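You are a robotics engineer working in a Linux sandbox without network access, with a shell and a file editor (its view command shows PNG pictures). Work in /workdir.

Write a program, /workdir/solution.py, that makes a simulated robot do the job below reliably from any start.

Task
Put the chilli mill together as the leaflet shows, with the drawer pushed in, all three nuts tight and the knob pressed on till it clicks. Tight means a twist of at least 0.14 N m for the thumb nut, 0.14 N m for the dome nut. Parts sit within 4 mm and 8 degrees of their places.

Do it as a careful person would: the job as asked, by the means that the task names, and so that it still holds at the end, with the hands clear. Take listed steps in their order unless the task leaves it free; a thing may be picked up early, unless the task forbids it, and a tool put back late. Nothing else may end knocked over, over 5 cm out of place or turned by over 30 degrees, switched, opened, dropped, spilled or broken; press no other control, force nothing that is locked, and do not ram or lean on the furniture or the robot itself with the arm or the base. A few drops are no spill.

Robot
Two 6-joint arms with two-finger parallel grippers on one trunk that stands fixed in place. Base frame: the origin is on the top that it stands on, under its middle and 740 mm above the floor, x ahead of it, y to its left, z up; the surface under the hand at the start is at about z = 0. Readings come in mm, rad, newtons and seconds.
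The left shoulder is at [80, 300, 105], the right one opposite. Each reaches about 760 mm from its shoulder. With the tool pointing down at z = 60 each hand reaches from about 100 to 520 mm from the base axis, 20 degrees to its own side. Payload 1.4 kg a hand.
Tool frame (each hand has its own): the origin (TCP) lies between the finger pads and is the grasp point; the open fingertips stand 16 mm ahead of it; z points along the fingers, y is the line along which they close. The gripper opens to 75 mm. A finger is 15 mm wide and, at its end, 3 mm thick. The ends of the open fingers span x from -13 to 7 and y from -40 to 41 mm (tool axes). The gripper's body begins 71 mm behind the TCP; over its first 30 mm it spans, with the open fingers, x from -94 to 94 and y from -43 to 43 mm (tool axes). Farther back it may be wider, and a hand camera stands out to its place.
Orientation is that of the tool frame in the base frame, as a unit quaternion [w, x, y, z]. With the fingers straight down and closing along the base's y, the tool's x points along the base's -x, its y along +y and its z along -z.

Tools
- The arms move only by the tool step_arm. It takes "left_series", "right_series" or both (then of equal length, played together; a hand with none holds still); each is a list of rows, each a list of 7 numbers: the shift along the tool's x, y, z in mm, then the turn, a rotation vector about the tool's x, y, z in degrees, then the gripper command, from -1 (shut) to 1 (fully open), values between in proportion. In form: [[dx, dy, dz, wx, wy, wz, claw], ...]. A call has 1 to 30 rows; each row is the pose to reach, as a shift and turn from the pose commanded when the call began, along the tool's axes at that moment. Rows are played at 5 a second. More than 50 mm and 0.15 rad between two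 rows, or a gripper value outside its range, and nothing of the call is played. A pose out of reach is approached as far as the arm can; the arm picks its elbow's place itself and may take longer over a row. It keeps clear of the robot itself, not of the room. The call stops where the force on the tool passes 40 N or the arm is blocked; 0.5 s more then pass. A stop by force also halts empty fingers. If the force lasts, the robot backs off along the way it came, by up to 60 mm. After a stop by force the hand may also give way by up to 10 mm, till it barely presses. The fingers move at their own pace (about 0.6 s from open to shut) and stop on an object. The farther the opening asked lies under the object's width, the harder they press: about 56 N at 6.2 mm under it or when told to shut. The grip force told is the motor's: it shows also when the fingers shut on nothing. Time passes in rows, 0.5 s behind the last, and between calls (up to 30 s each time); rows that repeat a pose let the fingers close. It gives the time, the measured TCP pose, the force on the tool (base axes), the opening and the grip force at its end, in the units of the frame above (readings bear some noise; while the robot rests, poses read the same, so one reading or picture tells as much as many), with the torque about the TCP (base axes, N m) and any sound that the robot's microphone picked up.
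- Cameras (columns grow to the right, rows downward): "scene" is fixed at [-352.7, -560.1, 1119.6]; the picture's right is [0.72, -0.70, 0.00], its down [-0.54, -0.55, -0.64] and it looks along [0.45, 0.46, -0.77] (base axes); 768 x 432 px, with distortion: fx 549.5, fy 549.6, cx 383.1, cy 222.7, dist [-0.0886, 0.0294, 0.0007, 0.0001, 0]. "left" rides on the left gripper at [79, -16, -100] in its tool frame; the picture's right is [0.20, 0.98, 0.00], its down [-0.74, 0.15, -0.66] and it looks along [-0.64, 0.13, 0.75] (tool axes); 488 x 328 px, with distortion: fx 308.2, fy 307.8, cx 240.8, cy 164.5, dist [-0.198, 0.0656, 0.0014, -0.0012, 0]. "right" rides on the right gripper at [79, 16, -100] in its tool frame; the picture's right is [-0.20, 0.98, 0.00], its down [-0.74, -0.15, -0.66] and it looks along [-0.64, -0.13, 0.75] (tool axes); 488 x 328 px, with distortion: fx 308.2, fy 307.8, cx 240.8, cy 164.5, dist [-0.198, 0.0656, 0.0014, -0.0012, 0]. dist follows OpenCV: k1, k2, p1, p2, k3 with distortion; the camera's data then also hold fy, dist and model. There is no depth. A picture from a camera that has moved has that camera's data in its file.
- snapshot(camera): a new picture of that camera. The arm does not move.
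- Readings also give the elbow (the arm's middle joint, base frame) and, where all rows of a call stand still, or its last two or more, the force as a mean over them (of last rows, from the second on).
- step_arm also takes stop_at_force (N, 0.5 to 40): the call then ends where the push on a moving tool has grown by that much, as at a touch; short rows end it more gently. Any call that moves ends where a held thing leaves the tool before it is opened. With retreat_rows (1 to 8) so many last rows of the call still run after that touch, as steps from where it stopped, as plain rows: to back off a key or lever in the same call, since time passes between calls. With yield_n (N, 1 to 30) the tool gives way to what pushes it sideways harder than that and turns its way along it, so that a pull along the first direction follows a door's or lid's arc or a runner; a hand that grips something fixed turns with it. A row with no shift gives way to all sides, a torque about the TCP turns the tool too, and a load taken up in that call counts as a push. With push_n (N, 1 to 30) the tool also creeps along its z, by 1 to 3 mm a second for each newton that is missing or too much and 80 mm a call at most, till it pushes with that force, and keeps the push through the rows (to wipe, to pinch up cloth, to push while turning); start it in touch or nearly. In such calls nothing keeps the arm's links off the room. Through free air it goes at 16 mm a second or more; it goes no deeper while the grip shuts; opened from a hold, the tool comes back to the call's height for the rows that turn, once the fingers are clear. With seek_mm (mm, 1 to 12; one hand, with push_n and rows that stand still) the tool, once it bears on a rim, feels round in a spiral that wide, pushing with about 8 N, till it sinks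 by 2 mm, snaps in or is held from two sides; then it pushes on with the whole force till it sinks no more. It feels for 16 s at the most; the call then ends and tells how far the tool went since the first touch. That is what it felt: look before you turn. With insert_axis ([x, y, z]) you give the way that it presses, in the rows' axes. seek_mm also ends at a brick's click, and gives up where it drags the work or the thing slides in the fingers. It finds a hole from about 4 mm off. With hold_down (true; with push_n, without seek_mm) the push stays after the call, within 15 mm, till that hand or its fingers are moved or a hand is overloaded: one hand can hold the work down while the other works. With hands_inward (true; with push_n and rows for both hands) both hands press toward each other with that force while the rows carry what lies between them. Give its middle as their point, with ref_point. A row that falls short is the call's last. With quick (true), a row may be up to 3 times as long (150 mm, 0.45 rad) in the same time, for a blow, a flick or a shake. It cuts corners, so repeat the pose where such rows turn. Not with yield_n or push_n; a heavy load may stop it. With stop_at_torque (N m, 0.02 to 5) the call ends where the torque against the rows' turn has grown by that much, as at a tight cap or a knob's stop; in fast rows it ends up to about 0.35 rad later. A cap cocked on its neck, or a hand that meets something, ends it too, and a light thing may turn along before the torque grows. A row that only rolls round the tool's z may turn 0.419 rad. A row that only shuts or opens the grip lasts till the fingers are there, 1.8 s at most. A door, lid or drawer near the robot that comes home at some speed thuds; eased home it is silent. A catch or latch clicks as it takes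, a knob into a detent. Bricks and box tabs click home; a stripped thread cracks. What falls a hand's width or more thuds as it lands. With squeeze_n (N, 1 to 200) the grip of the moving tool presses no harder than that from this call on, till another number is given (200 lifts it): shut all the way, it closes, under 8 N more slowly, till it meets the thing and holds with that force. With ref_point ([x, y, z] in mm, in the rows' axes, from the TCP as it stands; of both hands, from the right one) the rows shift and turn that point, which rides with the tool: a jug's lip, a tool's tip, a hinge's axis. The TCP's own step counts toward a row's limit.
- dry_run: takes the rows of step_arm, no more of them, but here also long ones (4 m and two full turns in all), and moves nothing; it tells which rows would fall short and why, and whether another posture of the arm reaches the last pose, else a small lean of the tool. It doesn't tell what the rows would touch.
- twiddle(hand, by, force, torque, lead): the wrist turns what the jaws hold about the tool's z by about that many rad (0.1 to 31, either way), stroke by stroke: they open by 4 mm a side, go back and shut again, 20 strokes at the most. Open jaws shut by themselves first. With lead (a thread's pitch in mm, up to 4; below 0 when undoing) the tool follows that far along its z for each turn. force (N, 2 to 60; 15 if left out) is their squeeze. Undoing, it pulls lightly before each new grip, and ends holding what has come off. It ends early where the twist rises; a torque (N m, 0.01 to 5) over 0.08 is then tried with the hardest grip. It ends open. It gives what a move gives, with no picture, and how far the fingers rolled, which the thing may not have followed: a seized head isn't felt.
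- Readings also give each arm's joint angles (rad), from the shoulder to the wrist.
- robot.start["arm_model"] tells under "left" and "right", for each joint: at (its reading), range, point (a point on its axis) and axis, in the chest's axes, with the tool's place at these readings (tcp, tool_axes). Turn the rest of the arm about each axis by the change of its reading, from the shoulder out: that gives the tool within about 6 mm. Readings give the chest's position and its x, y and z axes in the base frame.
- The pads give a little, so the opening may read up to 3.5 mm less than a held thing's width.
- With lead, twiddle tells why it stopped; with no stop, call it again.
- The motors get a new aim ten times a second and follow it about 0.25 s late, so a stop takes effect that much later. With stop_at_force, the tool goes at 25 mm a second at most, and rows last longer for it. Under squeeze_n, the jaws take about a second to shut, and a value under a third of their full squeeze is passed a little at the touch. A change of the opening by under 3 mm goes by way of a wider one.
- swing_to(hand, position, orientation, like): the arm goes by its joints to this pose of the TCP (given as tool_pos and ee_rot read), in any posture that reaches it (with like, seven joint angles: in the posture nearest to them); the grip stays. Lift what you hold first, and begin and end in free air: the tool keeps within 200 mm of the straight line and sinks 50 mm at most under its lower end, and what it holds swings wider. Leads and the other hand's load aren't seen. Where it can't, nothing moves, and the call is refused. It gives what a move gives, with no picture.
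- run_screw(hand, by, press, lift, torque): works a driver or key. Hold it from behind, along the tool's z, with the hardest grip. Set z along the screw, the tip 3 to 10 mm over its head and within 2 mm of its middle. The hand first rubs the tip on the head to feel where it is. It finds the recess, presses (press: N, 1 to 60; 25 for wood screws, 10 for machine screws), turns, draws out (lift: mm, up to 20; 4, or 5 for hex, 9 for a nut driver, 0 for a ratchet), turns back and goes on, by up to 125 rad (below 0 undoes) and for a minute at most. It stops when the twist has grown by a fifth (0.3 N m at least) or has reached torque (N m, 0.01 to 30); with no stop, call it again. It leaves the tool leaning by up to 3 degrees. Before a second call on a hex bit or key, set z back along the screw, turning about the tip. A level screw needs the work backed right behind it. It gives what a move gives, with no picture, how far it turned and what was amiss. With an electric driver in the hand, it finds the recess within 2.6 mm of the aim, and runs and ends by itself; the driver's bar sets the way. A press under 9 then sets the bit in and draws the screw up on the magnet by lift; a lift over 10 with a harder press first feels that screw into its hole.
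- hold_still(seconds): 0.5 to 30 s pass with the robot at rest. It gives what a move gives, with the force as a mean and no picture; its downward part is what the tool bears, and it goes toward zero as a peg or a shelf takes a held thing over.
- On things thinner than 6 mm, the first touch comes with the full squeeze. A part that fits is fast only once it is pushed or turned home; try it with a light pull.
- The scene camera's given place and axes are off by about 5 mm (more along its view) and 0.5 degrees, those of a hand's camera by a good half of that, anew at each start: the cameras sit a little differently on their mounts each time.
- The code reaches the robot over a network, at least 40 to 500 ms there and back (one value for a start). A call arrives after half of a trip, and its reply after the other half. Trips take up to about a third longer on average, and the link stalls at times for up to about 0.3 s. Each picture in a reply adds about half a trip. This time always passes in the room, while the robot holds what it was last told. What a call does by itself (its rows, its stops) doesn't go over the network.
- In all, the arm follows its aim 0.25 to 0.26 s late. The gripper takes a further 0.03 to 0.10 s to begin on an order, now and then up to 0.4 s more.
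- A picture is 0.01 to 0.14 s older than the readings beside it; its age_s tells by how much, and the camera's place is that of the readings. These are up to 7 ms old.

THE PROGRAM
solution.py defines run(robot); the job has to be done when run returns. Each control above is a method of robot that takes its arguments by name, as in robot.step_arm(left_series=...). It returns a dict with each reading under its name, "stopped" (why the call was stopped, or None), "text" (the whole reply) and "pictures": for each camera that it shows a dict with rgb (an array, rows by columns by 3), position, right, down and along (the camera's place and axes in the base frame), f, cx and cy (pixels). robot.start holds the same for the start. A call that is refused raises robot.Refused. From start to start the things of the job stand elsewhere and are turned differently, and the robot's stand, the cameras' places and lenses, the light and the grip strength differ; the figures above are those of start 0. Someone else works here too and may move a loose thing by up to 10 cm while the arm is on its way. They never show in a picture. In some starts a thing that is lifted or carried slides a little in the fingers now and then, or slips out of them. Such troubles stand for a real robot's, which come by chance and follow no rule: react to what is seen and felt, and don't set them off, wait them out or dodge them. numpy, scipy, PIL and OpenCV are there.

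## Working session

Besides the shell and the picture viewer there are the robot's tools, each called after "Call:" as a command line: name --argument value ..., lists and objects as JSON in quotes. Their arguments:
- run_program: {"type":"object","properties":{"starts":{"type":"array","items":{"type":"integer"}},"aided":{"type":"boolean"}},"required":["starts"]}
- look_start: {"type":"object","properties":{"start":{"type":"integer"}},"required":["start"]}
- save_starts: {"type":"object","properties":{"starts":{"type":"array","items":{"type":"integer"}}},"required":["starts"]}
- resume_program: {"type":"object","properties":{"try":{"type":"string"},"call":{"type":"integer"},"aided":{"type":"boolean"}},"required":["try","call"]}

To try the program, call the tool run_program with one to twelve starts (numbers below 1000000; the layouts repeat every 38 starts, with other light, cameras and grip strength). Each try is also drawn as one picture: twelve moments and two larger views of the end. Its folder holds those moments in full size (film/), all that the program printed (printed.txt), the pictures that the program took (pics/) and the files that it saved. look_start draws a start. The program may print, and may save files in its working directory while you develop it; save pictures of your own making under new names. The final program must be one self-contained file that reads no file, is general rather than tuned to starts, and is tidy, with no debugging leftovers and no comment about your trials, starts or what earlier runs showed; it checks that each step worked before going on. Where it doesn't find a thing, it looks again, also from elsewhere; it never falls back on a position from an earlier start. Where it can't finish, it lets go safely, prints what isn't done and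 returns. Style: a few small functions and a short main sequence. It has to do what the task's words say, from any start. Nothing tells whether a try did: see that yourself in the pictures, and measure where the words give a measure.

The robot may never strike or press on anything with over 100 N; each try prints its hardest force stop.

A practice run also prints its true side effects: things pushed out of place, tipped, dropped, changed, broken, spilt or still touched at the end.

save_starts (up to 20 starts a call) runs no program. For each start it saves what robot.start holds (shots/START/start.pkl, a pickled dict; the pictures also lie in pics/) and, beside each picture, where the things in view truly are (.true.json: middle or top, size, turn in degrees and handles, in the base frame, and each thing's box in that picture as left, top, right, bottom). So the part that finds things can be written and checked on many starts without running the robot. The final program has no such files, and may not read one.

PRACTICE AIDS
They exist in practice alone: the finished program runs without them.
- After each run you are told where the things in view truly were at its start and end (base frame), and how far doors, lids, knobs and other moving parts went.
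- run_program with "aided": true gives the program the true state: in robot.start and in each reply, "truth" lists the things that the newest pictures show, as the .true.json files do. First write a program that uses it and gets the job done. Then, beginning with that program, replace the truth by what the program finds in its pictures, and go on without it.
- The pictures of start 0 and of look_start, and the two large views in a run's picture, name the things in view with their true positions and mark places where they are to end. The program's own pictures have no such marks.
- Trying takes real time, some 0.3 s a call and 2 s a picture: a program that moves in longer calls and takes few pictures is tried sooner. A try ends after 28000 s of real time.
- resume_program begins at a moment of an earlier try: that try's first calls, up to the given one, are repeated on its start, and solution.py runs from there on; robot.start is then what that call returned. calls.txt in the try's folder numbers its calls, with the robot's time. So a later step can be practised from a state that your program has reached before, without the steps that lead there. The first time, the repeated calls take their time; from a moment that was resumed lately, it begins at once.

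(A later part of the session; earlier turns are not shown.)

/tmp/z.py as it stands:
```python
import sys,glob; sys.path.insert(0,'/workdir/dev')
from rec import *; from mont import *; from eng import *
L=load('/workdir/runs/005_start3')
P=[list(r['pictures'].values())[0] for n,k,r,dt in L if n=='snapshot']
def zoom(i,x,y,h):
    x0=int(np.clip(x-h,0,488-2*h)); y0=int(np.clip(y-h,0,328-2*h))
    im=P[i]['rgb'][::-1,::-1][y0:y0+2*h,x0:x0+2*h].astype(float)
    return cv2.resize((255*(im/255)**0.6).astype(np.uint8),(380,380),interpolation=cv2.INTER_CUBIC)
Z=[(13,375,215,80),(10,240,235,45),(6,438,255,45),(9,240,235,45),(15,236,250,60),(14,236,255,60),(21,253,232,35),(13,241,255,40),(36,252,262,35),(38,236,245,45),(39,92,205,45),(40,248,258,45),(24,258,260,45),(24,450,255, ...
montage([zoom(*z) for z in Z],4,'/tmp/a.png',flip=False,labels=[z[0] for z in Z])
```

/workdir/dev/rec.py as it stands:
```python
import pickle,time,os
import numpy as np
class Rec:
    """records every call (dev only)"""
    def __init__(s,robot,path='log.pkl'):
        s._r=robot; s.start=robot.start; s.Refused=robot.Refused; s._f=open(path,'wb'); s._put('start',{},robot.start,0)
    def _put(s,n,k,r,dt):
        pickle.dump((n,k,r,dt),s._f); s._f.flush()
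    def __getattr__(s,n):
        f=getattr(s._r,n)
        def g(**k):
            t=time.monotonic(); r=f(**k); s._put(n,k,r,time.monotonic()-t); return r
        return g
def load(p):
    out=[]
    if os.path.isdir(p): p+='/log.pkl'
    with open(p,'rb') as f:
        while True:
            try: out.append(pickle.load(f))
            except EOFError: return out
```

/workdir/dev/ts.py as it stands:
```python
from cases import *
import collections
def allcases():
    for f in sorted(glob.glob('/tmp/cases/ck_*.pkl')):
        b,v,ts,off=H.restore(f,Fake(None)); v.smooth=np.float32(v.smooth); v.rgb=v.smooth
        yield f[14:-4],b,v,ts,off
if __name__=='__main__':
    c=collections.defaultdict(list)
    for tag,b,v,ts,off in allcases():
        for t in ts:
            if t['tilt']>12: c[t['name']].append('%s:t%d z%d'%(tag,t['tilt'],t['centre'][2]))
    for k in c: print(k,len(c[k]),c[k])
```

Call:
run_program --starts '[114,117,120,122,125,128,131,137,139,146,148,150]' --aided true

```text
start 114: the program ran to its end; ended at 1529 s after 844 calls; force stops 0; side effects: none; picture: runs/024_start114/film.png
truly, at the start (base frame, mm): mill drawer middle [288.0, 407.0, 28.0], turned 72.0 degrees; burr spindle middle [395.0, 155.0, 71.0], turned -90.0 degrees; burr ring middle [433.0, 8.0, 19.0], turned -172.0 degrees; mill hopper middle [467.0, -236.0, 39.0], turned -85.0 degrees; hopper lid middle [252.0, 163.0, 21.0], turned -11.0 degrees; spacer ring middle [467.0, 199.0, 16.0], turned 64.0 degrees; mill crank middle [299.0, -344.0, 23.0], turned -109.0 degrees; thumb nut middle [162.0, -82.0, 12.0], turned 90.0 degrees; thumb nut middle [360.0, -186.0, 18.0], turned 168.0 degrees; dome nut middle [154.0, -230.0, 10.0], turned 119.0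 degrees; crank knob middle [157.0, -141.0, 18.0], turned -127.0 degrees; oblong dish middle [270.0, -500.0, 6.0], turned 180.0 degrees; leaflet middle [610.0, 92.0, 133.0], turned -90.0 degrees; mill case middle [310.0, 10.0, 59.0], turned -90.0 degrees; white prep board middle [335.0, 10.0, 5.0], turned -90.0 degrees; red drumette middle [270.0, -562.0, 18.0], turned 176.0 degrees
truly, at the end (base frame, mm): mill drawer middle [291.0, 11.0, 53.0], turned -90.0 degrees; mill hopper middle [315.0, 10.0, 119.0], turned -91.0 degrees; hopper lid middle [316.0, 11.0, 153.0], turned 0.0 degrees; spacer ring middle [316.0, 11.0, 169.0], turned 10.0 degrees; mill crank middle [316.0, -28.0, 188.0], turned -90.0 degrees; thumb nut middle [315.0, -56.0, 102.0], turned -145.0 degrees; thumb nut middle [315.0, 76.0, 102.0], turned -44.0 degrees; dome nut middle [316.0, 11.0, 197.0], turned 61.0 degrees; crank knob middle [316.0, -68.0, 199.0], turned 118.0 degrees; yellow drumette middle [270.0, -499.0, 19.0], turned -2.0 degrees; brown drumette middle [270.0, -438.0, 18.0], turned -176.0 degrees; oblong dish middle [270.0, -500.0, 6.0], turned 180.0 degrees; red drumette middle [270.0, -562.0, 18.0], turned 176.0 degrees; dip tub middle [310.0, -700.0, 17.0], turned -90.0 degrees
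0 drawer : the drawer has slid in the fingers
the mill is put together
calls 844 sim 1529 real 3777 cpu 171

start 117: the program ran to its end; ended at 1472 s after 846 calls; force stops 0; side effects: none; picture: runs/024_start117/film.png
truly, at the start (base frame, mm): mill drawer middle [356.0, 293.0, 31.0], turned -19.0 degrees; burr spindle middle [395.0, 155.0, 71.0], turned -90.0 degrees; burr ring middle [426.0, 21.0, 19.0], turned 124.0 degrees; mill hopper middle [413.0, -183.0, 39.0], turned -13.0 degrees; hopper lid middle [136.0, 112.0, 11.0], turned 91.0 degrees; spacer ring middle [445.0, 148.0, 16.0], turned 170.0 degrees; mill crank middle [240.0, -268.0, 23.0], turned -57.0 degrees; thumb nut middle [188.0, 11.0, 18.0], turned 27.0 degrees; thumb nut middle [438.0, -76.0, 18.0], turned 5.0 degrees; dome nut middle [142.0, -85.0, 10.0], turned 4.0 degrees; crank knob middle [402.0, -328.0, 28.0], turned -103.0 degrees; brown drumette middle [270.0, -438.0, 18.0], turned -176.0 degrees; oblong dish middle [270.0, -500.0, 6.0], turned 180.0 degrees; mill case middle [310.0, 10.0, 59.0], turned -90.0 degrees; white prep board middle [335.0, 10.0, 5.0], turned -90.0 degrees; leaflet middle [621.0, -2.0, 133.0], turned -90.0 degrees
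truly, at the end (base frame, mm): mill drawer middle [291.0, 11.0, 53.0], turned -90.0 degrees; mill hopper middle [315.0, 11.0, 119.0], turned 90.0 degrees; hopper lid middle [316.0, 10.0, 153.0], turned -180.0 degrees; spacer ring middle [316.0, 10.0, 169.0], turned 177.0 degrees; mill crank middle [316.0, -28.0, 188.0], turned -89.0 degrees; thumb nut middle [315.0, 76.0, 102.0], turned -117.0 degrees; thumb nut middle [315.0, -56.0, 102.0], turned -117.0 degrees; dome nut middle [315.0, 10.0, 197.0], turned 179.0 degrees; crank knob middle [317.0, -68.0, 199.0], turned -103.0 degrees; yellow drumette middle [270.0, -499.0, 19.0], turned -2.0 degrees; brown drumette middle [270.0, -438.0, 18.0], turned -176.0 degrees; oblong dish middle [270.0, -500.0, 6.0], turned 180.0 degrees; red drumette middle [270.0, -562.0, 18.0], turned 176.0 degrees; dip tub middle [310.0, -700.0, 17.0], turned -90.0 degrees
5 thumb nut : the right arm was stopped on its way
the mill is put together
calls 846 sim 1472 real 3719 cpu 161

start 120: the program ran to its end; ended at 1588 s after 789 calls; force stops 0; side effects: none; picture: runs/024_start120/film.png
truly, at the start (base frame, mm): mill drawer middle [224.0, 374.0, 31.0], turned -101.0 degrees; burr spindle middle [395.0, 205.0, 71.0], turned -90.0 degrees; burr ring middle [211.0, -72.0, 19.0], turned -168.0 degrees; mill hopper middle [342.0, -140.0, 39.0], turned 178.0 degrees; hopper lid middle [458.0, 162.0, 21.0], turned -96.0 degrees; spacer ring middle [302.0, 274.0, 16.0], turned 115.0 degrees; mill crank middle [246.0, -301.0, 23.0], turned 45.0 degrees; thumb nut middle [146.0, 47.0, 8.0], turned 13.0 degrees; thumb nut middle [480.0, -130.0, 18.0], turned 100.0 degrees; dome nut middle [268.0, -214.0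, 20.0], turned -111.0 degrees; crank knob middle [152.0, -82.0, 18.0], turned -84.0 degrees; brown drumette middle [270.0, -388.0, 18.0], turned -176.0 degrees; yellow drumette middle [270.0, -449.0, 19.0], turned -2.0 degrees; oblong dish middle [270.0, -450.0, 6.0], turned 180.0 degrees; mill case middle [310.0, 60.0, 59.0], turned -90.0 degrees; white prep board middle [335.0, 60.0, 5.0], turned -90.0 degrees
truly, at the end (base frame, mm): mill drawer middle [291.0, 60.0, 53.0], turned -90.0 degrees; mill hopper middle [316.0, 60.0, 119.0], turned -90.0 degrees; hopper lid middle [316.0, 60.0, 153.0], turned -120.0 degrees; spacer ring middle [316.0, 60.0, 169.0], turned 150.0 degrees; mill crank middle [317.0, 22.0, 188.0], turned -88.0 degrees; thumb nut middle [316.0, 126.0, 102.0], turned -111.0 degrees; thumb nut middle [315.0, -6.0, 102.0], turned 29.0 degrees; dome nut middle [315.0, 60.0, 197.0], turned 161.0 degrees; crank knob middle [318.0, -18.0, 199.0], turned -64.0 degrees; yellow drumette middle [270.0, -449.0, 19.0], turned -2.0 degrees; brown drumette middle [270.0, -388.0, 18.0], turned -176.0 degrees; oblong dish middle [270.0, -450.0, 6.0], turned 180.0 degrees; red drumette middle [270.0, -512.0, 18.0], turned 176.0 degrees; dip tub middle [310.0, -650.0, 17.0], turned -90.0 degrees; mill case middle [311.0, 60.0, 59.0], turned -90.0 degrees
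the mill is put together
calls 789 sim 1587 real 3927 cpu 124

start 122: the program ran to its end; ended at 1909 s after 889 calls; force stops 0; side effects: none; picture: runs/024_start122/film.png
truly, at the start (base frame, mm): mill drawer middle [277.0, 405.0, 29.0], turned -69.0 degrees; burr spindle middle [395.0, 155.0, 71.0], turned -90.0 degrees; burr ring middle [290.0, -151.0, 19.0], turned 107.0 degrees; mill hopper middle [357.0, -278.0, 39.0], turned 171.0 degrees; hopper lid middle [462.0, 181.0, 21.0], turned -112.0 degrees; spacer ring middle [430.0, 66.0, 16.0], turned 12.0 degrees; mill crank middle [137.0, 127.0, 19.0], turned 163.0 degrees; thumb nut middle [181.0, 7.0, 18.0], turned 87.0 degrees; thumb nut middle [145.0, -119.0, 8.0], turned -154.0 degrees; dome nut middle [177.0, -286.0, 20.0], turned 175.0 degrees; crank knob middle [236.0, -367.0, 28.0], turned 46.0 degrees; oblong dish middle [270.0, -500.0, 6.0], turned 180.0 degrees; mill case middle [310.0, 10.0, 59.0], turned -90.0 degrees; white prep board middle [335.0, 10.0, 5.0], turned -90.0 degrees; leaflet middle [615.0, 10.0, 133.0], turned -90.0 degrees; dip tub middle [310.0, -700.0, 17.0], turned -90.0 degrees
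truly, at the end (base frame, mm): mill drawer middle [291.0, 11.0, 53.0], turned -90.0 degrees; mill hopper middle [316.0, 10.0, 119.0], turned -90.0 degrees; hopper lid middle [316.0, 10.0, 153.0], turned -150.0 degrees; spacer ring middle [316.0, 9.0, 169.0], turned -46.0 degrees; mill crank middle [317.0, -30.0, 187.0], turned -89.0 degrees; thumb nut middle [316.0, 76.0, 102.0], turned -54.0 degrees; thumb nut middle [316.0, -56.0, 102.0], turned 168.0 degrees; dome nut middle [316.0, 8.0, 197.0], turned -25.0 degrees; crank knob middle [317.0, -70.0, 198.0], turned 9.0 degrees; yellow drumette middle [270.0, -499.0, 19.0], turned -2.0 degrees; brown drumette middle [270.0, -438.0, 18.0], turned -176.0 degrees; oblong dish middle [270.0, -500.0, 6.0], turned 180.0 degrees; red drumette middle [270.0, -562.0, 18.0], turned 176.0 degrees; dip tub middle [310.0, -700.0, 17.0], turned -90.0 degrees
7 spacer ring : no grip on the spacer ring leads to its place
8 crank : there is no free way for the right arm
the mill is put together
calls 889 sim 1909 real 4819 cpu 465

start 125: the program ran to its end; ended at 2517 s after 971 calls; force stops 0; side effects: none; picture: runs/024_start125/film.png
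truly, at the start (base frame, mm): mill drawer middle [290.0, 188.0, 31.0], turned 162.0 degrees; burr spindle middle [395.0, 155.0, 71.0], turned -90.0 degrees; burr ring middle [149.0, 147.0, 9.0], turned -19.0 degrees; mill hopper middle [431.0, -209.0, 39.0], turned -102.0 degrees; hopper lid middle [421.0, 250.0, 21.0], turned 50.0 degrees; spacer ring middle [109.0, 65.0, 6.0], turned 60.0 degrees; mill crank middle [218.0, -193.0, 23.0], turned -145.0 degrees; thumb nut middle [165.0, -297.0, 11.0], turned -176.0 degrees; thumb nut middle [205.0, -81.0, 18.0], turned 89.0 degrees; dome nut middle [490.0, -43.0, 20.0], turned 109.0 degrees; crank knob middle [123.0, -219.0, 18.0], turned -76.0 degrees; oblong dish middle [270.0, -500.0, 6.0], turned 180.0 degrees; mill case middle [310.0, 10.0, 59.0], turned -90.0 degrees; white prep board middle [335.0, 10.0, 5.0], turned -90.0 degrees; red drumette middle [270.0, -562.0, 18.0], turned 176.0 degrees; leaflet middle [618.0, -7.0, 133.0], turned -90.0 degrees
truly, at the end (base frame, mm): mill drawer middle [290.0, 10.0, 53.0], turned -90.0 degrees; burr spindle middle [314.0, 9.0, 137.0], turned -150.0 degrees; burr ring middle [315.0, 10.0, 91.0], turned -90.0 degrees; mill hopper middle [315.0, 9.0, 119.0], turned -90.0 degrees; hopper lid middle [421.0, 250.0, 21.0], turned 50.0 degrees; spacer ring middle [109.0, 65.0, 6.0], turned 60.0 degrees; mill crank middle [218.0, -193.0, 23.0], turned -145.0 degrees; thumb nut middle [165.0, -297.0, 11.0], turned -178.0 degrees; thumb nut middle [315.0, 76.0, 102.0], turned -71.0 degrees; dome nut middle [490.0, -43.0, 20.0], turned 109.0 degrees; crank knob middle [123.0, -219.0, 18.0], turned -76.0 degrees; yellow drumette middle [270.0, -499.0, 19.0], turned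 -2.0 degrees; brown drumette middle [270.0, -438.0, 18.0], turned -176.0 degrees; oblong dish middle [270.0, -500.0, 6.0], turned 180.0 degrees; red drumette middle [270.0, -562.0, 18.0], turned 176.0 degrees; dip tub middle [310.0, -700.0, 17.0], turned -90.0 degrees
0 drawer : there is no free way for the left arm
5 thumb nut : the thumb nut is not found
5 thumb nut : the thumb nut is not found
5 thumb nut : the thumb nut is not found
OVER TIME
calls 960 sim 2517 real 4114 cpu 593

start 128: the program ran to its end; ended at 1337 s after 758 calls; force stops 0; side effects: none; picture: runs/024_start128/film.png
truly, at the start (base frame, mm): mill drawer middle [274.0, 470.0, 31.0], turned -119.0 degrees; burr spindle middle [395.0, 255.0, 71.0], turned -90.0 degrees; burr ring middle [236.0, 343.0, 19.0], turned 48.0 degrees; mill hopper middle [437.0, -25.0, 39.0], turned -79.0 degrees; hopper lid middle [317.0, 278.0, 21.0], turned 165.0 degrees; spacer ring middle [105.0, 123.0, 6.0], turned 180.0 degrees; mill crank middle [126.0, -110.0, 13.0], turned 56.0 degrees; thumb nut middle [473.0, -141.0, 18.0], turned 86.0 degrees; thumb nut middle [129.0, 202.0, 8.0], turned 134.0 degrees; dome nut middle [151.0, -29.0, 10.0], turned 160.0 degrees; crank knob middle [253.0, -205.0, 28.0], turned 25.0 degrees; brown drumette middle [270.0, -338.0, 18.0], turned -176.0 degrees; mill case middle [310.0, 110.0, 59.0], turned -90.0 degrees; oblong dish middle [270.0, -400.0, 6.0], turned 180.0 degrees; white prep board middle [335.0, 110.0, 5.0], turned -90.0 degrees; dip tub middle [310.0, -600.0, 17.0], turned -90.0 degrees
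truly, at the end (base frame, mm): mill drawer middle [290.0, 111.0, 53.0], turned -90.0 degrees; mill hopper middle [316.0, 111.0, 119.0], turned -90.0 degrees; hopper lid middle [316.0, 110.0, 153.0], turned 166.0 degrees; spacer ring middle [316.0, 110.0, 169.0], turned -61.0 degrees; mill crank middle [315.0, 72.0, 188.0], turned -92.0 degrees; thumb nut middle [315.0, 176.0, 102.0], turned -98.0 degrees; thumb nut middle [315.0, 44.0, 102.0], turned -151.0 degrees; dome nut middle [316.0, 110.0, 197.0], turned -37.0 degrees; crank knob middle [314.0, 32.0, 199.0], turned 23.0 degrees; yellow drumette middle [270.0, -399.0, 19.0], turned -2.0 degrees; red drumette middle [270.0, -462.0, 18.0], turned 176.0 degrees; oblong dish middle [270.0, -400.0, 6.0], turned 180.0 degrees; brown drumette middle [270.0, -338.0, 18.0], turned -176.0 degrees; dip tub middle [310.0, -600.0, 17.0], turned -90.0 degrees; mill case middle [310.0, 110.0, 59.0], turned -90.0 degrees
the mill is put together
calls 758 sim 1338 real 3443 cpu 135

start 131: the program ran to its end; ended at 2762 s after 1022 calls; force stops 5, the hardest at 46 N; side effects: none; picture: runs/024_start131/film.png
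truly, at the start (base frame, mm): mill drawer middle [300.0, 261.0, 31.0], turned 28.0 degrees; burr spindle middle [395.0, 55.0, 71.0], turned -90.0 degrees; burr ring middle [136.0, 56.0, 9.0], turned 144.0 degrees; mill hopper middle [349.0, -254.0, 39.0], turned 26.0 degrees; hopper lid middle [241.0, 121.0, 21.0], turned -78.0 degrees; spacer ring middle [395.0, 218.0, 16.0], turned -168.0 degrees; mill crank middle [156.0, -421.0, 20.0], turned 142.0 degrees; thumb nut middle [473.0, -192.0, 18.0], turned -64.0 degrees; thumb nut middle [412.0, -14.0, 18.0], turned 27.0 degrees; dome nut middle [207.0, -87.0, 20.0], turned 61.0 degrees; crank knob middle [152.0, -250.0, 13.0], turned -85.0 degrees; mill case middle [310.0, -90.0, 59.0], turned -90.0 degrees; white prep board middle [335.0, -90.0, 5.0], turned -90.0 degrees; leaflet middle [611.0, -87.0, 133.0], turned -89.0 degrees; brown drumette middle [270.0, -538.0, 18.0], turned -176.0 degrees; yellow drumette middle [270.0, -599.0, 19.0], turned -2.0 degrees
truly, at the end (base frame, mm): mill drawer middle [291.0, -89.0, 53.0], turned -90.0 degrees; mill hopper middle [315.0, -90.0, 119.0], turned 89.0 degrees; hopper lid middle [315.0, -91.0, 153.0], turned -121.0 degrees; spacer ring middle [315.0, -91.0, 169.0], turned -168.0 degrees; mill crank middle [313.0, -129.0, 185.0], turned -93.0 degrees; thumb nut middle [315.0, -24.0, 102.0], turned -162.0 degrees; thumb nut middle [315.0, -156.0, 102.0], turned -137.0 degrees; dome nut middle [-69.0, 57.0, 10.0], turned 128.0 degrees; crank knob middle [152.0, -250.0, 13.0], turned -85.0 degrees; mill case middle [310.0, -90.0, 59.0], turned -90.0 degrees; white prep board middle [335.0, -90.0, 5.0], turned -90.0 degrees; brown drumette middle [270.0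, -538.0, 18.0], turned -176.0 degrees
0 drawer : the dome nut is in the drawer's way
0 drawer : the right arm was stopped on its way
0 drawer : the left arm was stopped on its way
9 dome nut : the fingers do not close on the dome nut
9 dome nut : the dome nut is not found
9 dome nut : the dome nut is not found
OVER TIME
calls 1022 sim 2761 real 4962 cpu 613

start 137: the program ran to its end; ended at 1930 s after 877 calls; force stops 0; side effects: none; picture: runs/024_start137/film.png
truly, at the start (base frame, mm): mill drawer middle [218.0, 444.0, 31.0], turned 63.0 degrees; burr spindle middle [395.0, 255.0, 71.0], turned -90.0 degrees; burr ring middle [158.0, 101.0, 14.0], turned 169.0 degrees; mill hopper middle [461.0, 11.0, 39.0], turned -85.0 degrees; hopper lid middle [307.0, 277.0, 21.0], turned 2.0 degrees; spacer ring middle [192.0, 40.0, 16.0], turned -164.0 degrees; mill crank middle [325.0, -247.0, 23.0], turned -167.0 degrees; thumb nut middle [476.0, 171.0, 18.0], turned -25.0 degrees; thumb nut middle [239.0, -246.0, 18.0], turned -115.0 degrees; dome nut middle [220.0, -108.0, 20.0], turned -74.0 degrees; crank knob middle [162.0, -21.0, 18.0], turned -178.0 degrees; brown drumette middle [270.0, -338.0, 18.0], turned -176.0 degrees; mill case middle [310.0, 110.0, 59.0], turned -90.0 degrees; oblong dish middle [270.0, -400.0, 6.0], turned 180.0 degrees; white prep board middle [335.0, 110.0, 5.0], turned -90.0 degrees; dip tub middle [310.0, -600.0, 17.0], turned -90.0 degrees
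truly, at the end (base frame, mm): mill drawer middle [290.0, 109.0, 53.0], turned -90.0 degrees; mill hopper middle [315.0, 109.0, 119.0], turned -90.0 degrees; hopper lid middle [316.0, 110.0, 153.0], turned -31.0 degrees; spacer ring middle [316.0, 110.0, 169.0], turned 110.0 degrees; mill crank middle [315.0, 72.0, 188.0], turned -91.0 degrees; thumb nut middle [315.0, 176.0, 102.0], turned 150.0 degrees; thumb nut middle [315.0, 44.0, 102.0], turned -107.0 degrees; dome nut middle [316.0, 110.0, 197.0], turned 99.0 degrees; crank knob middle [314.0, 32.0, 199.0], turned -178.0 degrees; yellow drumette middle [270.0, -399.0, 19.0], turned -2.0 degrees; red drumette middle [270.0, -462.0, 18.0], turned 176.0 degrees; oblong dish middle [270.0, -400.0, 6.0], turned 180.0 degrees; brown drumette middle [270.0, -338.0, 18.0], turned -176.0 degrees; dip tub middle [310.0, -600.0, 17.0], turned -90.0 degrees; mill case middle [310.0, 110.0, 59.0], turned -90.0 degrees; white prep board middle [335.0, 110.0, 5.0], turned -90.0 degrees
8 crank : the crank does not go down
the mill is put together
calls 877 sim 1929 real 4709 cpu 206

start 139: the program ran to its end; ended at 1756 s after 893 calls; force stops 0; side effects: none; picture: runs/024_start139/film.png
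truly, at the start (base frame, mm): mill drawer middle [129.0, 54.0, 26.0], turned -92.0 degrees; burr spindle middle [395.0, 155.0, 71.0], turned -90.0 degrees; burr ring middle [276.0, -174.0, 19.0], turned -26.0 degrees; mill hopper middle [392.0, -331.0, 39.0], turned 122.0 degrees; hopper lid middle [319.0, 334.0, 21.0], turned -109.0 degrees; spacer ring middle [455.0, 7.0, 16.0], turned 147.0 degrees; mill crank middle [172.0, -141.0, 23.0], turned 44.0 degrees; thumb nut middle [285.0, -343.0, 18.0], turned -161.0 degrees; thumb nut middle [467.0, -197.0, 18.0], turned -117.0 degrees; dome nut middle [403.0, -162.0, 20.0], turned 51.0 degrees; crank knob middle [122.0, -39.0, 18.0], turned 167.0 degrees; brown drumette middle [270.0, -438.0, 18.0], turned -176.0 degrees; yellow drumette middle [270.0, -499.0, 19.0], turned -2.0 degrees; oblong dish middle [270.0, -500.0, 6.0], turned 180.0 degrees; mill case middle [310.0, 10.0, 59.0], turned -90.0 degrees; white prep board middle [335.0, 10.0, 5.0], turned -90.0 degrees
truly, at the end (base frame, mm): mill drawer middle [291.0, 10.0, 53.0], turned -90.0 degrees; mill hopper middle [316.0, 11.0, 119.0], turned 90.0 degrees; hopper lid middle [315.0, 10.0, 153.0], turned -90.0 degrees; spacer ring middle [315.0, 10.0, 169.0], turned -180.0 degrees; mill crank middle [316.0, -28.0, 188.0], turned -89.0 degrees; thumb nut middle [315.0, 76.0, 102.0], turned 140.0 degrees; thumb nut middle [315.0, -56.0, 102.0], turned -174.0 degrees; dome nut middle [315.0, 10.0, 197.0], turned -164.0 degrees; crank knob middle [316.0, -68.0, 199.0], turned -138.0 degrees; yellow drumette middle [270.0, -499.0, 19.0], turned -2.0 degrees; brown drumette middle [270.0, -438.0, 18.0], turned -176.0 degrees; oblong dish middle [270.0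, -500.0, 6.0], turned 180.0 degrees; red drumette middle [270.0, -562.0, 18.0], turned 176.0 degrees; dip tub middle [310.0, -700.0, 17.0], turned -90.0 degrees
0 drawer : the knob is in the drawer's way
2 burr ring : the burr ring has slid in the fingers
8 crank : the crank has slid in the fingers
8 crank : there is no free way for the left arm
10 knob : the knob is not on its seat
the mill is put together
calls 893 sim 1755 real 4537 cpu 288

start 146: the program ran to its end; ended at 1602 s after 887 calls; force stops 0; side effects: none; picture: runs/024_start146/film.png
truly, at the start (base frame, mm): mill drawer middle [195.0, 344.0, 31.0], turned -134.0 degrees; burr spindle middle [395.0, 155.0, 71.0], turned -90.0 degrees; burr ring middle [477.0, 7.0, 19.0], turned -23.0 degrees; mill hopper middle [436.0, -246.0, 39.0], turned 79.0 degrees; hopper lid middle [184.0, 160.0, 21.0], turned 156.0 degrees; spacer ring middle [320.0, 381.0, 16.0], turned 107.0 degrees; mill crank middle [141.0, -182.0, 19.0], turned -13.0 degrees; thumb nut middle [348.0, -361.0, 18.0], turned -157.0 degrees; thumb nut middle [179.0, -35.0, 18.0], turned 91.0 degrees; dome nut middle [297.0, -251.0, 20.0], turned -30.0 degrees; crank knob middle [163.0, -102.0, 18.0], turned 111.0 degrees; brown drumette middle [270.0, -438.0, 18.0], turned -176.0 degrees; yellow drumette middle [270.0, -499.0, 19.0], turned -2.0 degrees; oblong dish middle [270.0, -500.0, 6.0], turned 180.0 degrees; mill case middle [310.0, 10.0, 59.0], turned -90.0 degrees; white prep board middle [335.0, 10.0, 5.0], turned -90.0 degrees
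truly, at the end (base frame, mm): mill drawer middle [291.0, 10.0, 53.0], turned -90.0 degrees; mill hopper middle [315.0, 10.0, 119.0], turned 89.0 degrees; hopper lid middle [316.0, 10.0, 153.0], turned -120.0 degrees; spacer ring middle [316.0, 10.0, 169.0], turned 142.0 degrees; mill crank middle [315.0, -28.0, 188.0], turned -91.0 degrees; thumb nut middle [315.0, -56.0, 102.0], turned 64.0 degrees; thumb nut middle [315.0, 76.0, 102.0], turned -54.0 degrees; dome nut middle [316.0, 10.0, 197.0], turned 126.0 degrees; crank knob middle [314.0, -68.0, 199.0], turned 137.0 degrees; yellow drumette middle [270.0, -499.0, 19.0], turned -2.0 degrees; brown drumette middle [270.0, -438.0, 18.0], turned -176.0 degrees; oblong dish middle [270.0, -500.0, 6.0], turned 180.0 degrees; red drumette middle [270.0, -562.0, 18.0], turned 176.0 degrees; dip tub middle [310.0, -700.0, 17.0], turned -90.0 degrees
0 drawer : the drawer has slid in the fingers
3 hopper : the right arm was stopped on its way
3 hopper : the hopper is not in the fingers
the mill is put together
calls 887 sim 1602 real 4238 cpu 227

start 148: the program ran to its end; ended at 2437 s after 1265 calls; force stops 0; side effects: none; picture: runs/024_start148/film.png
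truly, at the start (base frame, mm): mill drawer middle [261.0, 484.0, 31.0], turned 171.0 degrees; burr spindle middle [395.0, 255.0, 71.0], turned -90.0 degrees; mill hopper middle [390.0, -88.0, 39.0], turned 83.0 degrees; hopper lid middle [330.0, 259.0, 21.0], turned -104.0 degrees; spacer ring middle [431.0, 183.0, 16.0], turned 167.0 degrees; mill crank middle [437.0, 84.0, 23.0], turned -84.0 degrees; thumb nut middle [287.0, -53.0, 18.0], turned -88.0 degrees; thumb nut middle [147.0, -167.0, 8.0], turned 73.0 degrees; dome nut middle [289.0, -144.0, 20.0], turned -35.0 degrees; crank knob middle [126.0, -22.0, 18.0], turned -144.0 degrees; brown drumette middle [270.0, -338.0, 18.0], turned -176.0 degrees; mill case middle [310.0, 110.0, 59.0], turned -90.0 degrees; yellow drumette middle [270.0, -399.0, 19.0], turned -2.0 degrees; oblong dish middle [270.0, -400.0, 6.0], turned 180.0 degrees; white prep board middle [335.0, 110.0, 5.0], turned -90.0 degrees; leaflet middle [611.0, 107.0, 133.0], turned -89.0 degrees
truly, at the end (base frame, mm): mill drawer middle [291.0, 110.0, 53.0], turned -90.0 degrees; mill hopper middle [316.0, 110.0, 119.0], turned 90.0 degrees; mill crank middle [326.0, 72.0, 188.0], turned -74.0 degrees; thumb nut middle [316.0, 44.0, 102.0], turned -26.0 degrees; dome nut middle [316.0, 108.0, 197.0], turned -154.0 degrees; mill case middle [311.0, 110.0, 59.0], turned -90.0 degrees; yellow drumette middle [270.0, -399.0, 19.0], turned -2.0 degrees; red drumette middle [270.0, -462.0, 18.0], turned 176.0 degrees; white prep board middle [335.0, 110.0, 5.0], turned -90.0 degrees; oblong dish middle [270.0, -400.0, 6.0], turned 180.0 degrees; brown drumette middle [270.0, -338.0, 18.0], turned -176.0 degrees; dip tub middle [310.0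, -600.0, 17.0], turned -90.0 degrees; leaflet middle [611.0, 107.0, 133.0], turned -89.0 degrees
2 burr ring : the burr ring is not on its seat
5 thumb nut : a place is out of reach for the left arm
recover: a place is out of reach for the left arm
5 thumb nut : the right arm does not get to its place
10 knob : the knob does not click
10 knob : the knob is not on its seat
10 knob : the knob is not on its seat
10 knob : the knob is not on its seat
OVER TIME
calls 1252 sim 2436 real 5696 cpu 318

start 150: the program ran to its end; ended at 1508 s after 838 calls; force stops 3, the hardest at 46 N; side effects: none; picture: runs/024_start150/film.png
truly, at the start (base frame, mm): mill drawer middle [179.0, 183.0, 31.0], turned 67.0 degrees; burr spindle middle [395.0, 55.0, 71.0], turned -90.0 degrees; burr ring middle [168.0, -233.0, 17.0], turned -149.0 degrees; mill hopper middle [344.0, -307.0, 39.0], turned -90.0 degrees; hopper lid middle [405.0, 171.0, 21.0], turned -150.0 degrees; spacer ring middle [94.0, 23.0, 6.0], turned -135.0 degrees; mill crank middle [239.0, 43.0, 23.0], turned 3.0 degrees; thumb nut middle [447.0, -13.0, 18.0], turned -90.0 degrees; thumb nut middle [250.0, -355.0, 18.0], turned 78.0 degrees; dome nut middle [193.0, -151.0, 20.0], turned -143.0 degrees; crank knob middle [229.0, -227.0, 28.0], turned -86.0 degrees; mill case middle [310.0, -90.0, 59.0], turned -90.0 degrees; white prep board middle [335.0, -90.0, 5.0], turned -90.0 degrees; leaflet middle [615.0, -107.0, 133.0], turned -91.0 degrees; yellow drumette middle [270.0, -599.0, 19.0], turned -2.0 degrees; oblong dish middle [270.0, -600.0, 6.0], turned 180.0 degrees
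truly, at the end (base frame, mm): mill drawer middle [291.0, -89.0, 53.0], turned -90.0 degrees; burr spindle middle [316.0, -91.0, 137.0], turned -100.0 degrees; mill hopper middle [315.0, -89.0, 119.0], turned -90.0 degrees; hopper lid middle [316.0, -90.0, 153.0], turned -150.0 degrees; spacer ring middle [316.0, -90.0, 169.0], turned -30.0 degrees; mill crank middle [315.0, -129.0, 188.0], turned -92.0 degrees; thumb nut middle [315.0, -156.0, 102.0], turned 132.0 degrees; thumb nut middle [315.0, -24.0, 102.0], turned -80.0 degrees; dome nut middle [316.0, -91.0, 197.0], turned 80.0 degrees; crank knob middle [314.0, -169.0, 199.0], turned -167.0 degrees; brown drumette middle [270.0, -538.0, 18.0], turned -176.0 degrees; yellow drumette middle [270.0, -599.0, 19.0], turned -2.0 degrees; oblong dish middle [270.0, -600.0, 6.0], turned 180.0 degrees; red drumette middle [270.0, -662.0, 18.0], turned 176.0 degrees; mill case middle [310.0, -90.0, 59.0], turned -90.0 degrees
0 drawer : the left arm was stopped on its way
the mill is put together
calls 833 sim 1508 real 4060 cpu 187
```

```bash
cd /workdir/dev; cat g.sh; cat z.py | head -40; cat nf.py; cat vv.py; cat cases.py; grep -n "STEP\|TROUBLE\|SEARCHED\|identify\|LIKELIEST\|close_look\|NOT TRACKED" ../runs/024_start125/out.txt | cut -c1-330 | head -90
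```

```text
#!/bin/bash
# g.sh RUN lo hi keep-pattern
f=$(ls -d /workdir/runs/${1/_/_start} | head -1)/out.txt
awk -v lo=$2 -v hi=$3 '{n=substr($1,2)+0} n>=lo&&n<=hi' $f | grep -E "${4:-.}" | sed -E 's/ [0-9]+s\]/]/; s/([0-9]\.[0-9])[0-9]/\1/g; s/\. /  /g; s/\.\]/]/g; s/ +/ /g; s/\[ /[/g; s/ \]/]/g' | cut -c1-${5:-170}
"""z.py run:id[,x,y,w] ...  crops of overlays"""
import sys,glob,cv2,numpy as np
ims=[]
for a in sys.argv[1:]:
    r,rest=a.split(':'); v=[int(x) for x in rest.split(',')]; run=sorted(glob.glob('/workdir/runs/%s'%r.replace('_','_start',1)))[-1]
    im=cv2.imread(run+'/ov/%03d.jpg'%v[0])
    if im is None: im=cv2.resize(cv2.imread(glob.glob(run+'/pics/%03d_*.png'%v[0])[0])[::-1,::-1],None,fx=2,fy=2,interpolation=cv2.INTER_CUBIC)
    if len(v)>1: x,y,w=v[1:]; h=w*3//4; x=int(np.clip(x-w//2,0,im.shape[1]-w)); y=int(np.clip(y-h//2,0,im.shape[0]-h)); im=im[y:y+h,x:x+w]
    else: im=im[:,50:926]
    im=cv2.resize(im,(500,375),interpolation=cv2.INTER_AREA if im.shape[1]>500 else cv2.INTER_CUBIC); cv2.putText(im,a,(3,16),0,.5,(0,255,255),1); ims.append(im)
c=min(3,len(ims))
while len(ims)%c: ims.append(ims[0]*0)
cv2.imwrite('/tmp/a.png',np.vstack([np.hstack(ims[i:i+c]) for i in range(0,len(ims),c)]))
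"""nf.py run KIND x,y,z calls... : identify at given calls with the part removed"""
from cl import *
from cases import *
from crop import crop
import time
H.log=lambda *a:0; H.QUIET[0]=True
d=rundir(sys.argv[1]); L=log_of(d); kind=getattr(mill,sys.argv[2]); pt=np.array(sys.argv[3].split(','),float); ims=[]
for n in map(int,sys.argv[4:]):
    decode(L,n); b,a,v=view_at(d,L,n); b.loose=[p for p in b.loose if p.kind is not kind]; t=time.time()
    ignore_known(b,v); grid=table_grid(b,4); odd=np.nan_to_num(oddness(b,v,grid)); peaks=(odd>.1)&(odd>=maximum_filter(odd,13))
    res=[(identify(b,v,s,True),s) for s in [*grid[peaks],pt] if norm(s-pt)<70]
    print(n,'%.0fs'%(time.time()-t),[(s.round().tolist(),p and (p.middle.round().tolist(),round(lean(p.pose))),round(q,2)) for (p,q),s in res])
    p=max(res,key=lambda r:r[0][1])[0][0]; ims.append(crop(v,pt,[p] if p else [],w=240,k=2,label=str(n)))
sheet(ims,3,sys.argv[1].join(('/tmp/nf','.png')))
"""views of the two-sided checks"""
from crop import *
def vcase(spec):
    r,n=spec.split(':'); b,views,part,T=H.restore(rundir(r)+'/ck_v%s.pkl'%n,Fake(None))
    for v in views: v.rgb=np.float32(v.rgb); v.smooth=cv2.GaussianBlur(v.rgb,(0,0),.6); ignore_known(b,v)
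    ts=[t for t in T if t['name'] in NAMES and NAMES[t['name']][0] is part.kind]
    return b,views,part,min(ts,key=lambda t: norm(t['centre']-part.middle),default=None)
if __name__=='__main__':
    ims=[]
    for s in sys.argv[1:]:
        b,views,part,t=vcase(s)
        for v in views: ims.append(crop(v,part.middle,label='%s t%s'%(s,t and t['tilt']),w=124,k=3))
    sheet(ims,4)
"""collect close views of loose parts with their true tilt"""
from replay import *
import pickle,re
class Cam(Fake):
    Refused=Exception
    def snapshot(s,camera): return s.rep
def cks(d):
    out=[]
    for f in glob.glob(d+'/ck_*.pkl'): out.append((pickle.load(open(f,'rb')),f))
    return sorted(out)
def upgrade(b):
    b.vain_searches=0
    for a in b.arms:
        if not hasattr(a,'parked'): a.parked=a.nearest(move(*a.base, yaw=55 * np.sign(a.base[1])) @ move(170, 0, 250, pitch=160))
        a.refusals=getattr(a,"refusals",[])
    b.unsteady=CRANK,KNOB; b.dish=Thing(DISH,b.board.pose@DISH_BY_BOARD)
    return b
def view_at(d,L,n):
    R=Cam(L[0][2]); ck=cks(d); b=H.restore(([f for m,f in ck if m<=n] or [ck[0][1]])[-1],R); b=upgrade(b[0] if isinstance(b,tuple) else b)
    for name,k,rep,_ in L[max(0,n-12):n+1]:
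        for a in b.arms:
            if a.side+'_ee_rot' in rep:
                a.read=a.inverse(frame(Rotation.from_quat(np.roll(rep[a.side+'_ee_rot'],-1)).as_matrix(),rep[a.side+'_tool_pos'])); a.opening=rep[a.side+'_width']
    R.rep=L[n][2]; a=b.arms[L[n][1]['camera']=='right']; a.load=None
    return b,a,look(b,a)
def log_of(d):
    out=[]
    with open(d+'/log.pkl','rb') as f:
        while True:
            try: out.append(pickle.load(f))
            except Exception: return out
def decode(L,n):
    for q in L[n][2].get('pictures',{}).values():
        if q['rgb'].ndim<3: q['rgb']=cv2.imdecode(q['rgb'],1)
if __name__=='__main__':
  H.log=lambda *a:0; os.makedirs('/tmp/cases',exist_ok=True); os.chdir('/tmp/cases')
  for d in sys.argv[1:]:
    if not cks(d): continue
    L=log_of(d); txt=open(d+'/out.txt').read(); ns=set(); tag=d.split('/')[-1].replace('start','')
    for m in re.finditer(r'\[(\d+) \d+s\] approach',txt):
        n=int(m[1])
        while L[n][0]!='snapshot': n-=1
        ns.add(n)
    for m in re.finditer(r'\[(\d+) \d+s\] close_look',txt):
        n=int(m[1])+1
        while n<len(L) and L[n][0]!='snapshot': n+=1
        if n<len(L): ns.add(n)
    for n in sorted(ns):
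        if L[n][1]['camera']=='scene': continue
        pic=L[n][2]['pictures'][L[n][1]['camera']]; eye=np.array(pic['position']); T=L[n][2].get('truth',[])
        ts=[t for t in T if t['name'] in NAMES and norm(t['centre']-eye)<260 and (t['centre'][2]<50 or t['tilt']>20 or t['name']=='burr spindle' and t['centre'][2]<80) and unit(t['centre']-eye)@pic['along']>.9]
        if not ts: continue
        decode(L,n); b,a,v=view_at(d,L,n)
        case=[t for e in L[:40] for t in e[2].get('truth',[]) if t['name']=='mill case'][0]
        off=b.case.pose[:3,3]-np.array(case['centre'])-(5.5,0,-49)
        v.rgb=None; v.__dict__.pop('gradients',0); v.__dict__.pop('grain',0); v.smooth=np.float16(v.smooth)
        for t in ts: H.save('%s_%d_%s_t%d'%(tag,n,t['name'].replace(' ','-'),t['tilt']),None) if 0 else None
        b.robot=None
        for x in b.arms: x.robot=None
        H.R=type('R',(),{'n':0})(); H.save('%s_%d'%(tag,n),(b,v,ts,off)); H.R=None
1:[0 0s] STEP survey
4:[10 31s]    identify [338. 234.  19.] False -> drawer [292. 183.  29.] lean 2 0.65
5:[10 31s]    identify [426. 254.  19.] False -> lid [417. 238.  21.] lean 1 0.67
6:[10 31s]    identify [ 245. -175.   19.] False -> crank [ 224. -202.   24.] lean 1 0.48
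7:[10 31s]    identify [208. -87.  19.] False -> thumb nut [209. -88.  18.] lean 7 0.83
10:[14 57s]    identify [119.  64.   9.] False -> spacer ring [110.  58.   6.] lean 0 0.74
11:[14 57s]    identify [155. 124.   9.] False -> burr ring [157. 144.  18.] lean 2 0.60
12:[14 57s]    identify [516. -57.   9.] False -> dome nut [495. -50.  17.] lean 1 0.62
15:[17 73s]    identify [ 422. -274.   19.] False -> hopper [ 437. -212.   39.] lean 2 0.61
16:[17 73s]    identify [ 129. -236.    9.] False -> knob [ 128. -223.   18.] lean 1 0.56
17:[17 73s]    identify [ 193. -215.   19.] False -> crank [ 224. -196.   23.] lean 2 0.51
18:[17 73s]    identify [ 257. -179.   19.] False -> crank [ 224. -196.   23.] lean 2 0.51
21:[20 86s]    identify [514. 187.   9.] False -> spindle [398. 152.  69.] lean 1 0.52
22:[20 86s]    identify [470. 179.  19.] False -> spindle [398. 152.  70.] lean 0 0.52
23:[20 86s]    identify [395. 154.  19.] False -> spindle [398. 152.  70.] lean 0 0.52
24:[20 86s]    identify [430. 266.  19.] False -> spindle [398. 152.  70.] lean 0 0.52
25:[20 86s]    identify [515. 123.   9.] False -> spindle [398. 152.  70.] lean 0 0.52
28:[22 94s]    identify [ 249. -175.   19.] False -> crank [ 223. -197.   23.] lean 3 0.52
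29:[22 94s]    identify [ 189. -223.   19.] False -> crank [ 223. -197.   23.] lean 2 0.52
30:[22 94s]    identify [ 162. -304.    9.] False -> thumb nut [ 170. -303.   10.] lean 38 0.42
33:[24 102s]    identify [450. 191.  19.] False -> spindle [397. 152.  71.] lean 0 0.58
40:[34 133s]    identify [ 253. -183.   19.] False -> crank [ 223. -198.   23.] lean 1 0.60
46:[40 155s]    identify [ 162. -308.    9.] True -> thumb nut [ 170. -303.   11.] lean 47 0.57
47:[40 155s]    identify [ 162. -304.    9.] True -> thumb nut [ 171. -303.   10.] lean 49 0.46
48:[40 155s] close_look [ 162. -308.    9.]
50:[44 172s]    identify [ 166. -300.    9.] True -> thumb nut [ 170. -300.   13.] lean 46 0.59
52:[44 172s] SEARCHED ['drawer [291. 184.  30.] lean 0', 'lid [421. 246.  22.] lean 0', 'thumb nut [209. -87.  17.] lean 0', 'spacer ring [110.  59.   5.] lean 0', 'burr ring [154. 144.  16.] lean 0', 'dome nut [493. -47.  20.] lean 0', 'hopper [ 438. -212.   38.] lean 1', 'knob [ 127. -226.   19.] lean 0', 'spindle [397. 150.  
55:[44 172s] STEP 0 drawer
64:[52 188s]   NOT TRACKED drawer
66:[52 188s] close_look [291. 184.  19.]
68:[54 191s]    identify [366. 230.  19.] False -> drawer [347. 194.  30.] lean 0 0.50
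69:[54 191s]    identify [406. 194.  19.] False -> drawer [347. 194.  30.] lean 0 0.50
72:[56 214s]    identify [362. 234.  19.] False -> drawer [347. 195.  31.] lean 0 0.58
74:[56 214s] SEARCHED ['lid [421. 246.  22.] lean 0', 'thumb nut [208. -88.  18.] lean 0', 'spacer ring [111.  58.   5.] lean 0', 'burr ring [154. 144.  12.] lean 0', 'dome nut [493. -47.  20.] lean 0', 'hopper [ 438. -212.   38.] lean 1', 'knob [ 127. -226.   19.] lean 0', 'spindle [397. 150.  71.] lean 0', 'crank [ 223. -198. 
75:[56 214s] close_look [347. 195.  31.]
77:[58 221s] close_look [347. 195.  31.]
80:[60 226s] LIKELIEST drawer [347. 195.  31.] lean 0 -> drawer [347. 196.  30.] lean 0 0.54 | TRUE ([345.0, 200.0, 31.0], 0)
98:[80 265s] TROUBLE there is no free way for the left arm
109:[90 281s] STEP inspect
112:[90 281s] STEP 0 drawer
113:[90 281s] close_look [305. 206.  30.]
115:[93 285s] close_look [305. 206.  30.]
118:[95 290s] LIKELIEST drawer [305. 206.  30.] lean 0 -> drawer [306. 208.  30.] lean 0 0.58 | TRUE ([304.0, 213.0, 31.0], 0)
148:[128 368s] close_look [243.   5.  54.]
153:[131 372s] STEP 1 spindle
228:[161 426s] STEP 2 burr ring
267:[200 486s] STEP 3 hopper
304:[242 539s] STEP 4 thumb nut
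305:[242 539s] close_look [ 170. -300.   13.]
307:[245 545s] close_look [ 170. -300.   13.]
310:[247 547s] LIKELIEST thumb nut [ 170. -300.   13.] lean 46 -> thumb nut [ 170. -301.   12.] lean 48 0.39 | TRUE ([165.0, -297.0, 11.0], 48)
311:[247 547s] close_look [208. -88.  18.]
313:[249 558s] close_look [208. -88.  18.]
316:[254 575s] LIKELIEST thumb nut [208. -88.  18.] lean 0 -> thumb nut [208. -87.  17.] lean 0 0.62 | TRUE ([205.0, -81.0, 18.0], 0)
439:[355 801s] STEP 5 thumb nut
440:[355 801s] close_look [ 170. -300.    9.]
463:[385 885s]    identify [ 162. -304.    9.] True -> thumb nut [ 170. -303.   11.] lean 48 0.47
464:[385 885s]    identify [ 162. -304.    9.] True -> thumb nut [ 170. -302.   11.] lean 48 0.45
465:[385 885s]    identify [ 166. -300.    9.] True -> thumb nut [ 170. -302.   11.] lean 48 0.43
466:[385 885s] close_look [ 162. -304.    9.]
468:[387 893s]    identify [ 166. -300.    9.] True -> thumb nut [ 170. -302.   11.] lean 47 0.51
470:[387 893s] SEARCHED ['lid [422. 246.  21.] lean 0', 'spacer ring [111.  59.   5.] lean 0', 'dome nut [493. -46.  20.] lean 0', 'knob [ 127. -225.   19.] lean 0', 'crank [ 223. -199.   23.] lean 0', 'thumb nut [ 170. -302.   11.] lean 47'] missing []
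471:[387 893s] close_look [ 170. -302.   11.]
473:[389 898s] close_look [ 170. -302.   11.]
476:[391 900s] LIKELIEST thumb nut [ 170. -302.   11.] lean 47 -> thumb nut [ 170. -301.   12.] lean 48 0.36 | TRUE ([165.0, -297.0, 11.0], 48)
477:[391 900s] close_look [ 170. -302.    9.]
500:[417 976s]    identify [ 166. -296.    9.] True -> thumb nut [ 170. -303.   11.] lean 48 0.42
501:[417 976s] close_look [ 166. -296.    9.]
503:[419 985s]    identify [ 166. -300.    9.] True -> thumb nut [ 170. -302.   11.] lean 47 0.47
505:[419 985s] SEARCHED ['lid [422. 246.  21.] lean 0', 'spacer ring [111.  59.   6.] lean 0', 'dome nut [492. -47.  21.] lean 14', 'knob [ 127. -225.   19.] lean 0', 'crank [ 223. -196.   22.] lean 1', 'thumb nut [ 170. -302.   11.] lean 47'] missing []
506:[419 985s] close_look [ 170. -302.   11.]
508:[421 991s] close_look [ 170. -302.   11.]
511:[423 993s] LIKELIEST thumb nut [ 170. -302.   11.] lean 47 -> thumb nut [ 170. -302.   12.] lean 49 0.37 | TRUE ([165.0, -297.0, 11.0], 48)
512:[423 993s] close_look [ 170. -302.    9.]
536:[451 1076s]    identify [ 162. -304.    9.] True -> thumb nut [ 170. -303.   11.] lean 48 0.41
537:[451 1076s] close_look [ 162. -304.    9.]
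539:[453 1085s]    identify [ 166. -300.    9.] True -> thumb nut [ 170. -302.   12.] lean 48 0.43
541:[453 1085s] close_look [ 162. -304.    9.]
543:[455 1089s]    identify [ 166. -300.    9.] True -> thumb nut [ 170. -302.   12.] lean 48 0.42
545:[455 1089s] close_look [515. 119.   9.]
548:[458 1100s] close_look [515. 119.   9.]
551:[460 1106s] close_look [102. 236.   9.]
553:[464 1121s] close_look [102. 236.   9.]
555:[466 1123s] close_look [ 279. -395.    9.]
558:[469 1133s] close_look [ 106. -352.    9.]
564:[473 1139s] close_look [105. 368.   9.]
566:[476 1148s] close_look [ 48. -24.   9.]
568:[482 1165s] close_look [514. 167.   9.]
571:[486 1179s] close_look [ 170. -302.    9.]
597:[522 1300s] close_look [ 166. -292.    9.]
```

```bash
cd /workdir/dev; export OPENBLAS_NUM_THREADS=1; python z.py 024_125:245,488,328,400 024_125:247,488,328,400 024_125:389,488,328,400 024_125:391,488,328,400 024_125:44,488,328,400 024_125:387,488,328,400; cp /tmp/a.png /tmp/b.png; python vv.py 024_125:247 024_125:391 024_125:423; ls /tmp/*.png -t | head -3; cat crop.py
```

```text
/tmp/a.png
/tmp/b.png
/tmp/nf023_4.png
from ts import *
def case(tag):
    b,v,ts,off=H.restore('/tmp/cases/ck_%s.pkl'%tag,Fake(None)); v.smooth=np.float32(v.smooth); v.rgb=v.smooth; return upgrade(b),v,ts,off
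def crop(v,p,things=(),b=None,w=110,k=4,label=''):
    u=v.pixels(np.array([p]))[0]; M=np.float32([[k,0,-k*(u[0]-w/2)],[0,k,-k*(u[1]-w/2)]])
    im=cv2.warpAffine((255*(v.smooth[...,::-1].clip(0)/255)**.7).astype(np.uint8),M,(w*k,w*k),flags=cv2.INTER_CUBIC)
    for t in things:
        for q in v.pixels(v.edges([t])[:,0]): cv2.circle(im,tuple(np.int32(np.round(M@[*q,1])).tolist()),1,(0,255,0),-1)
    im=im[::-1,::-1].copy(); cv2.putText(im,label,(3,16),0,.5,(0,255,255),1); return im
if __name__=='__main__':
    ims=[]
    for a in sys.argv[1:]:
        tag,name=a.split(':'); b,v,ts,off=case(tag)
        for t in ts:
            if name in t['name']: ims.append(crop(v,t['centre']+off,label='%s t%d'%(tag,t['tilt']),w=100,k=4))
    sheet(ims,4)
```

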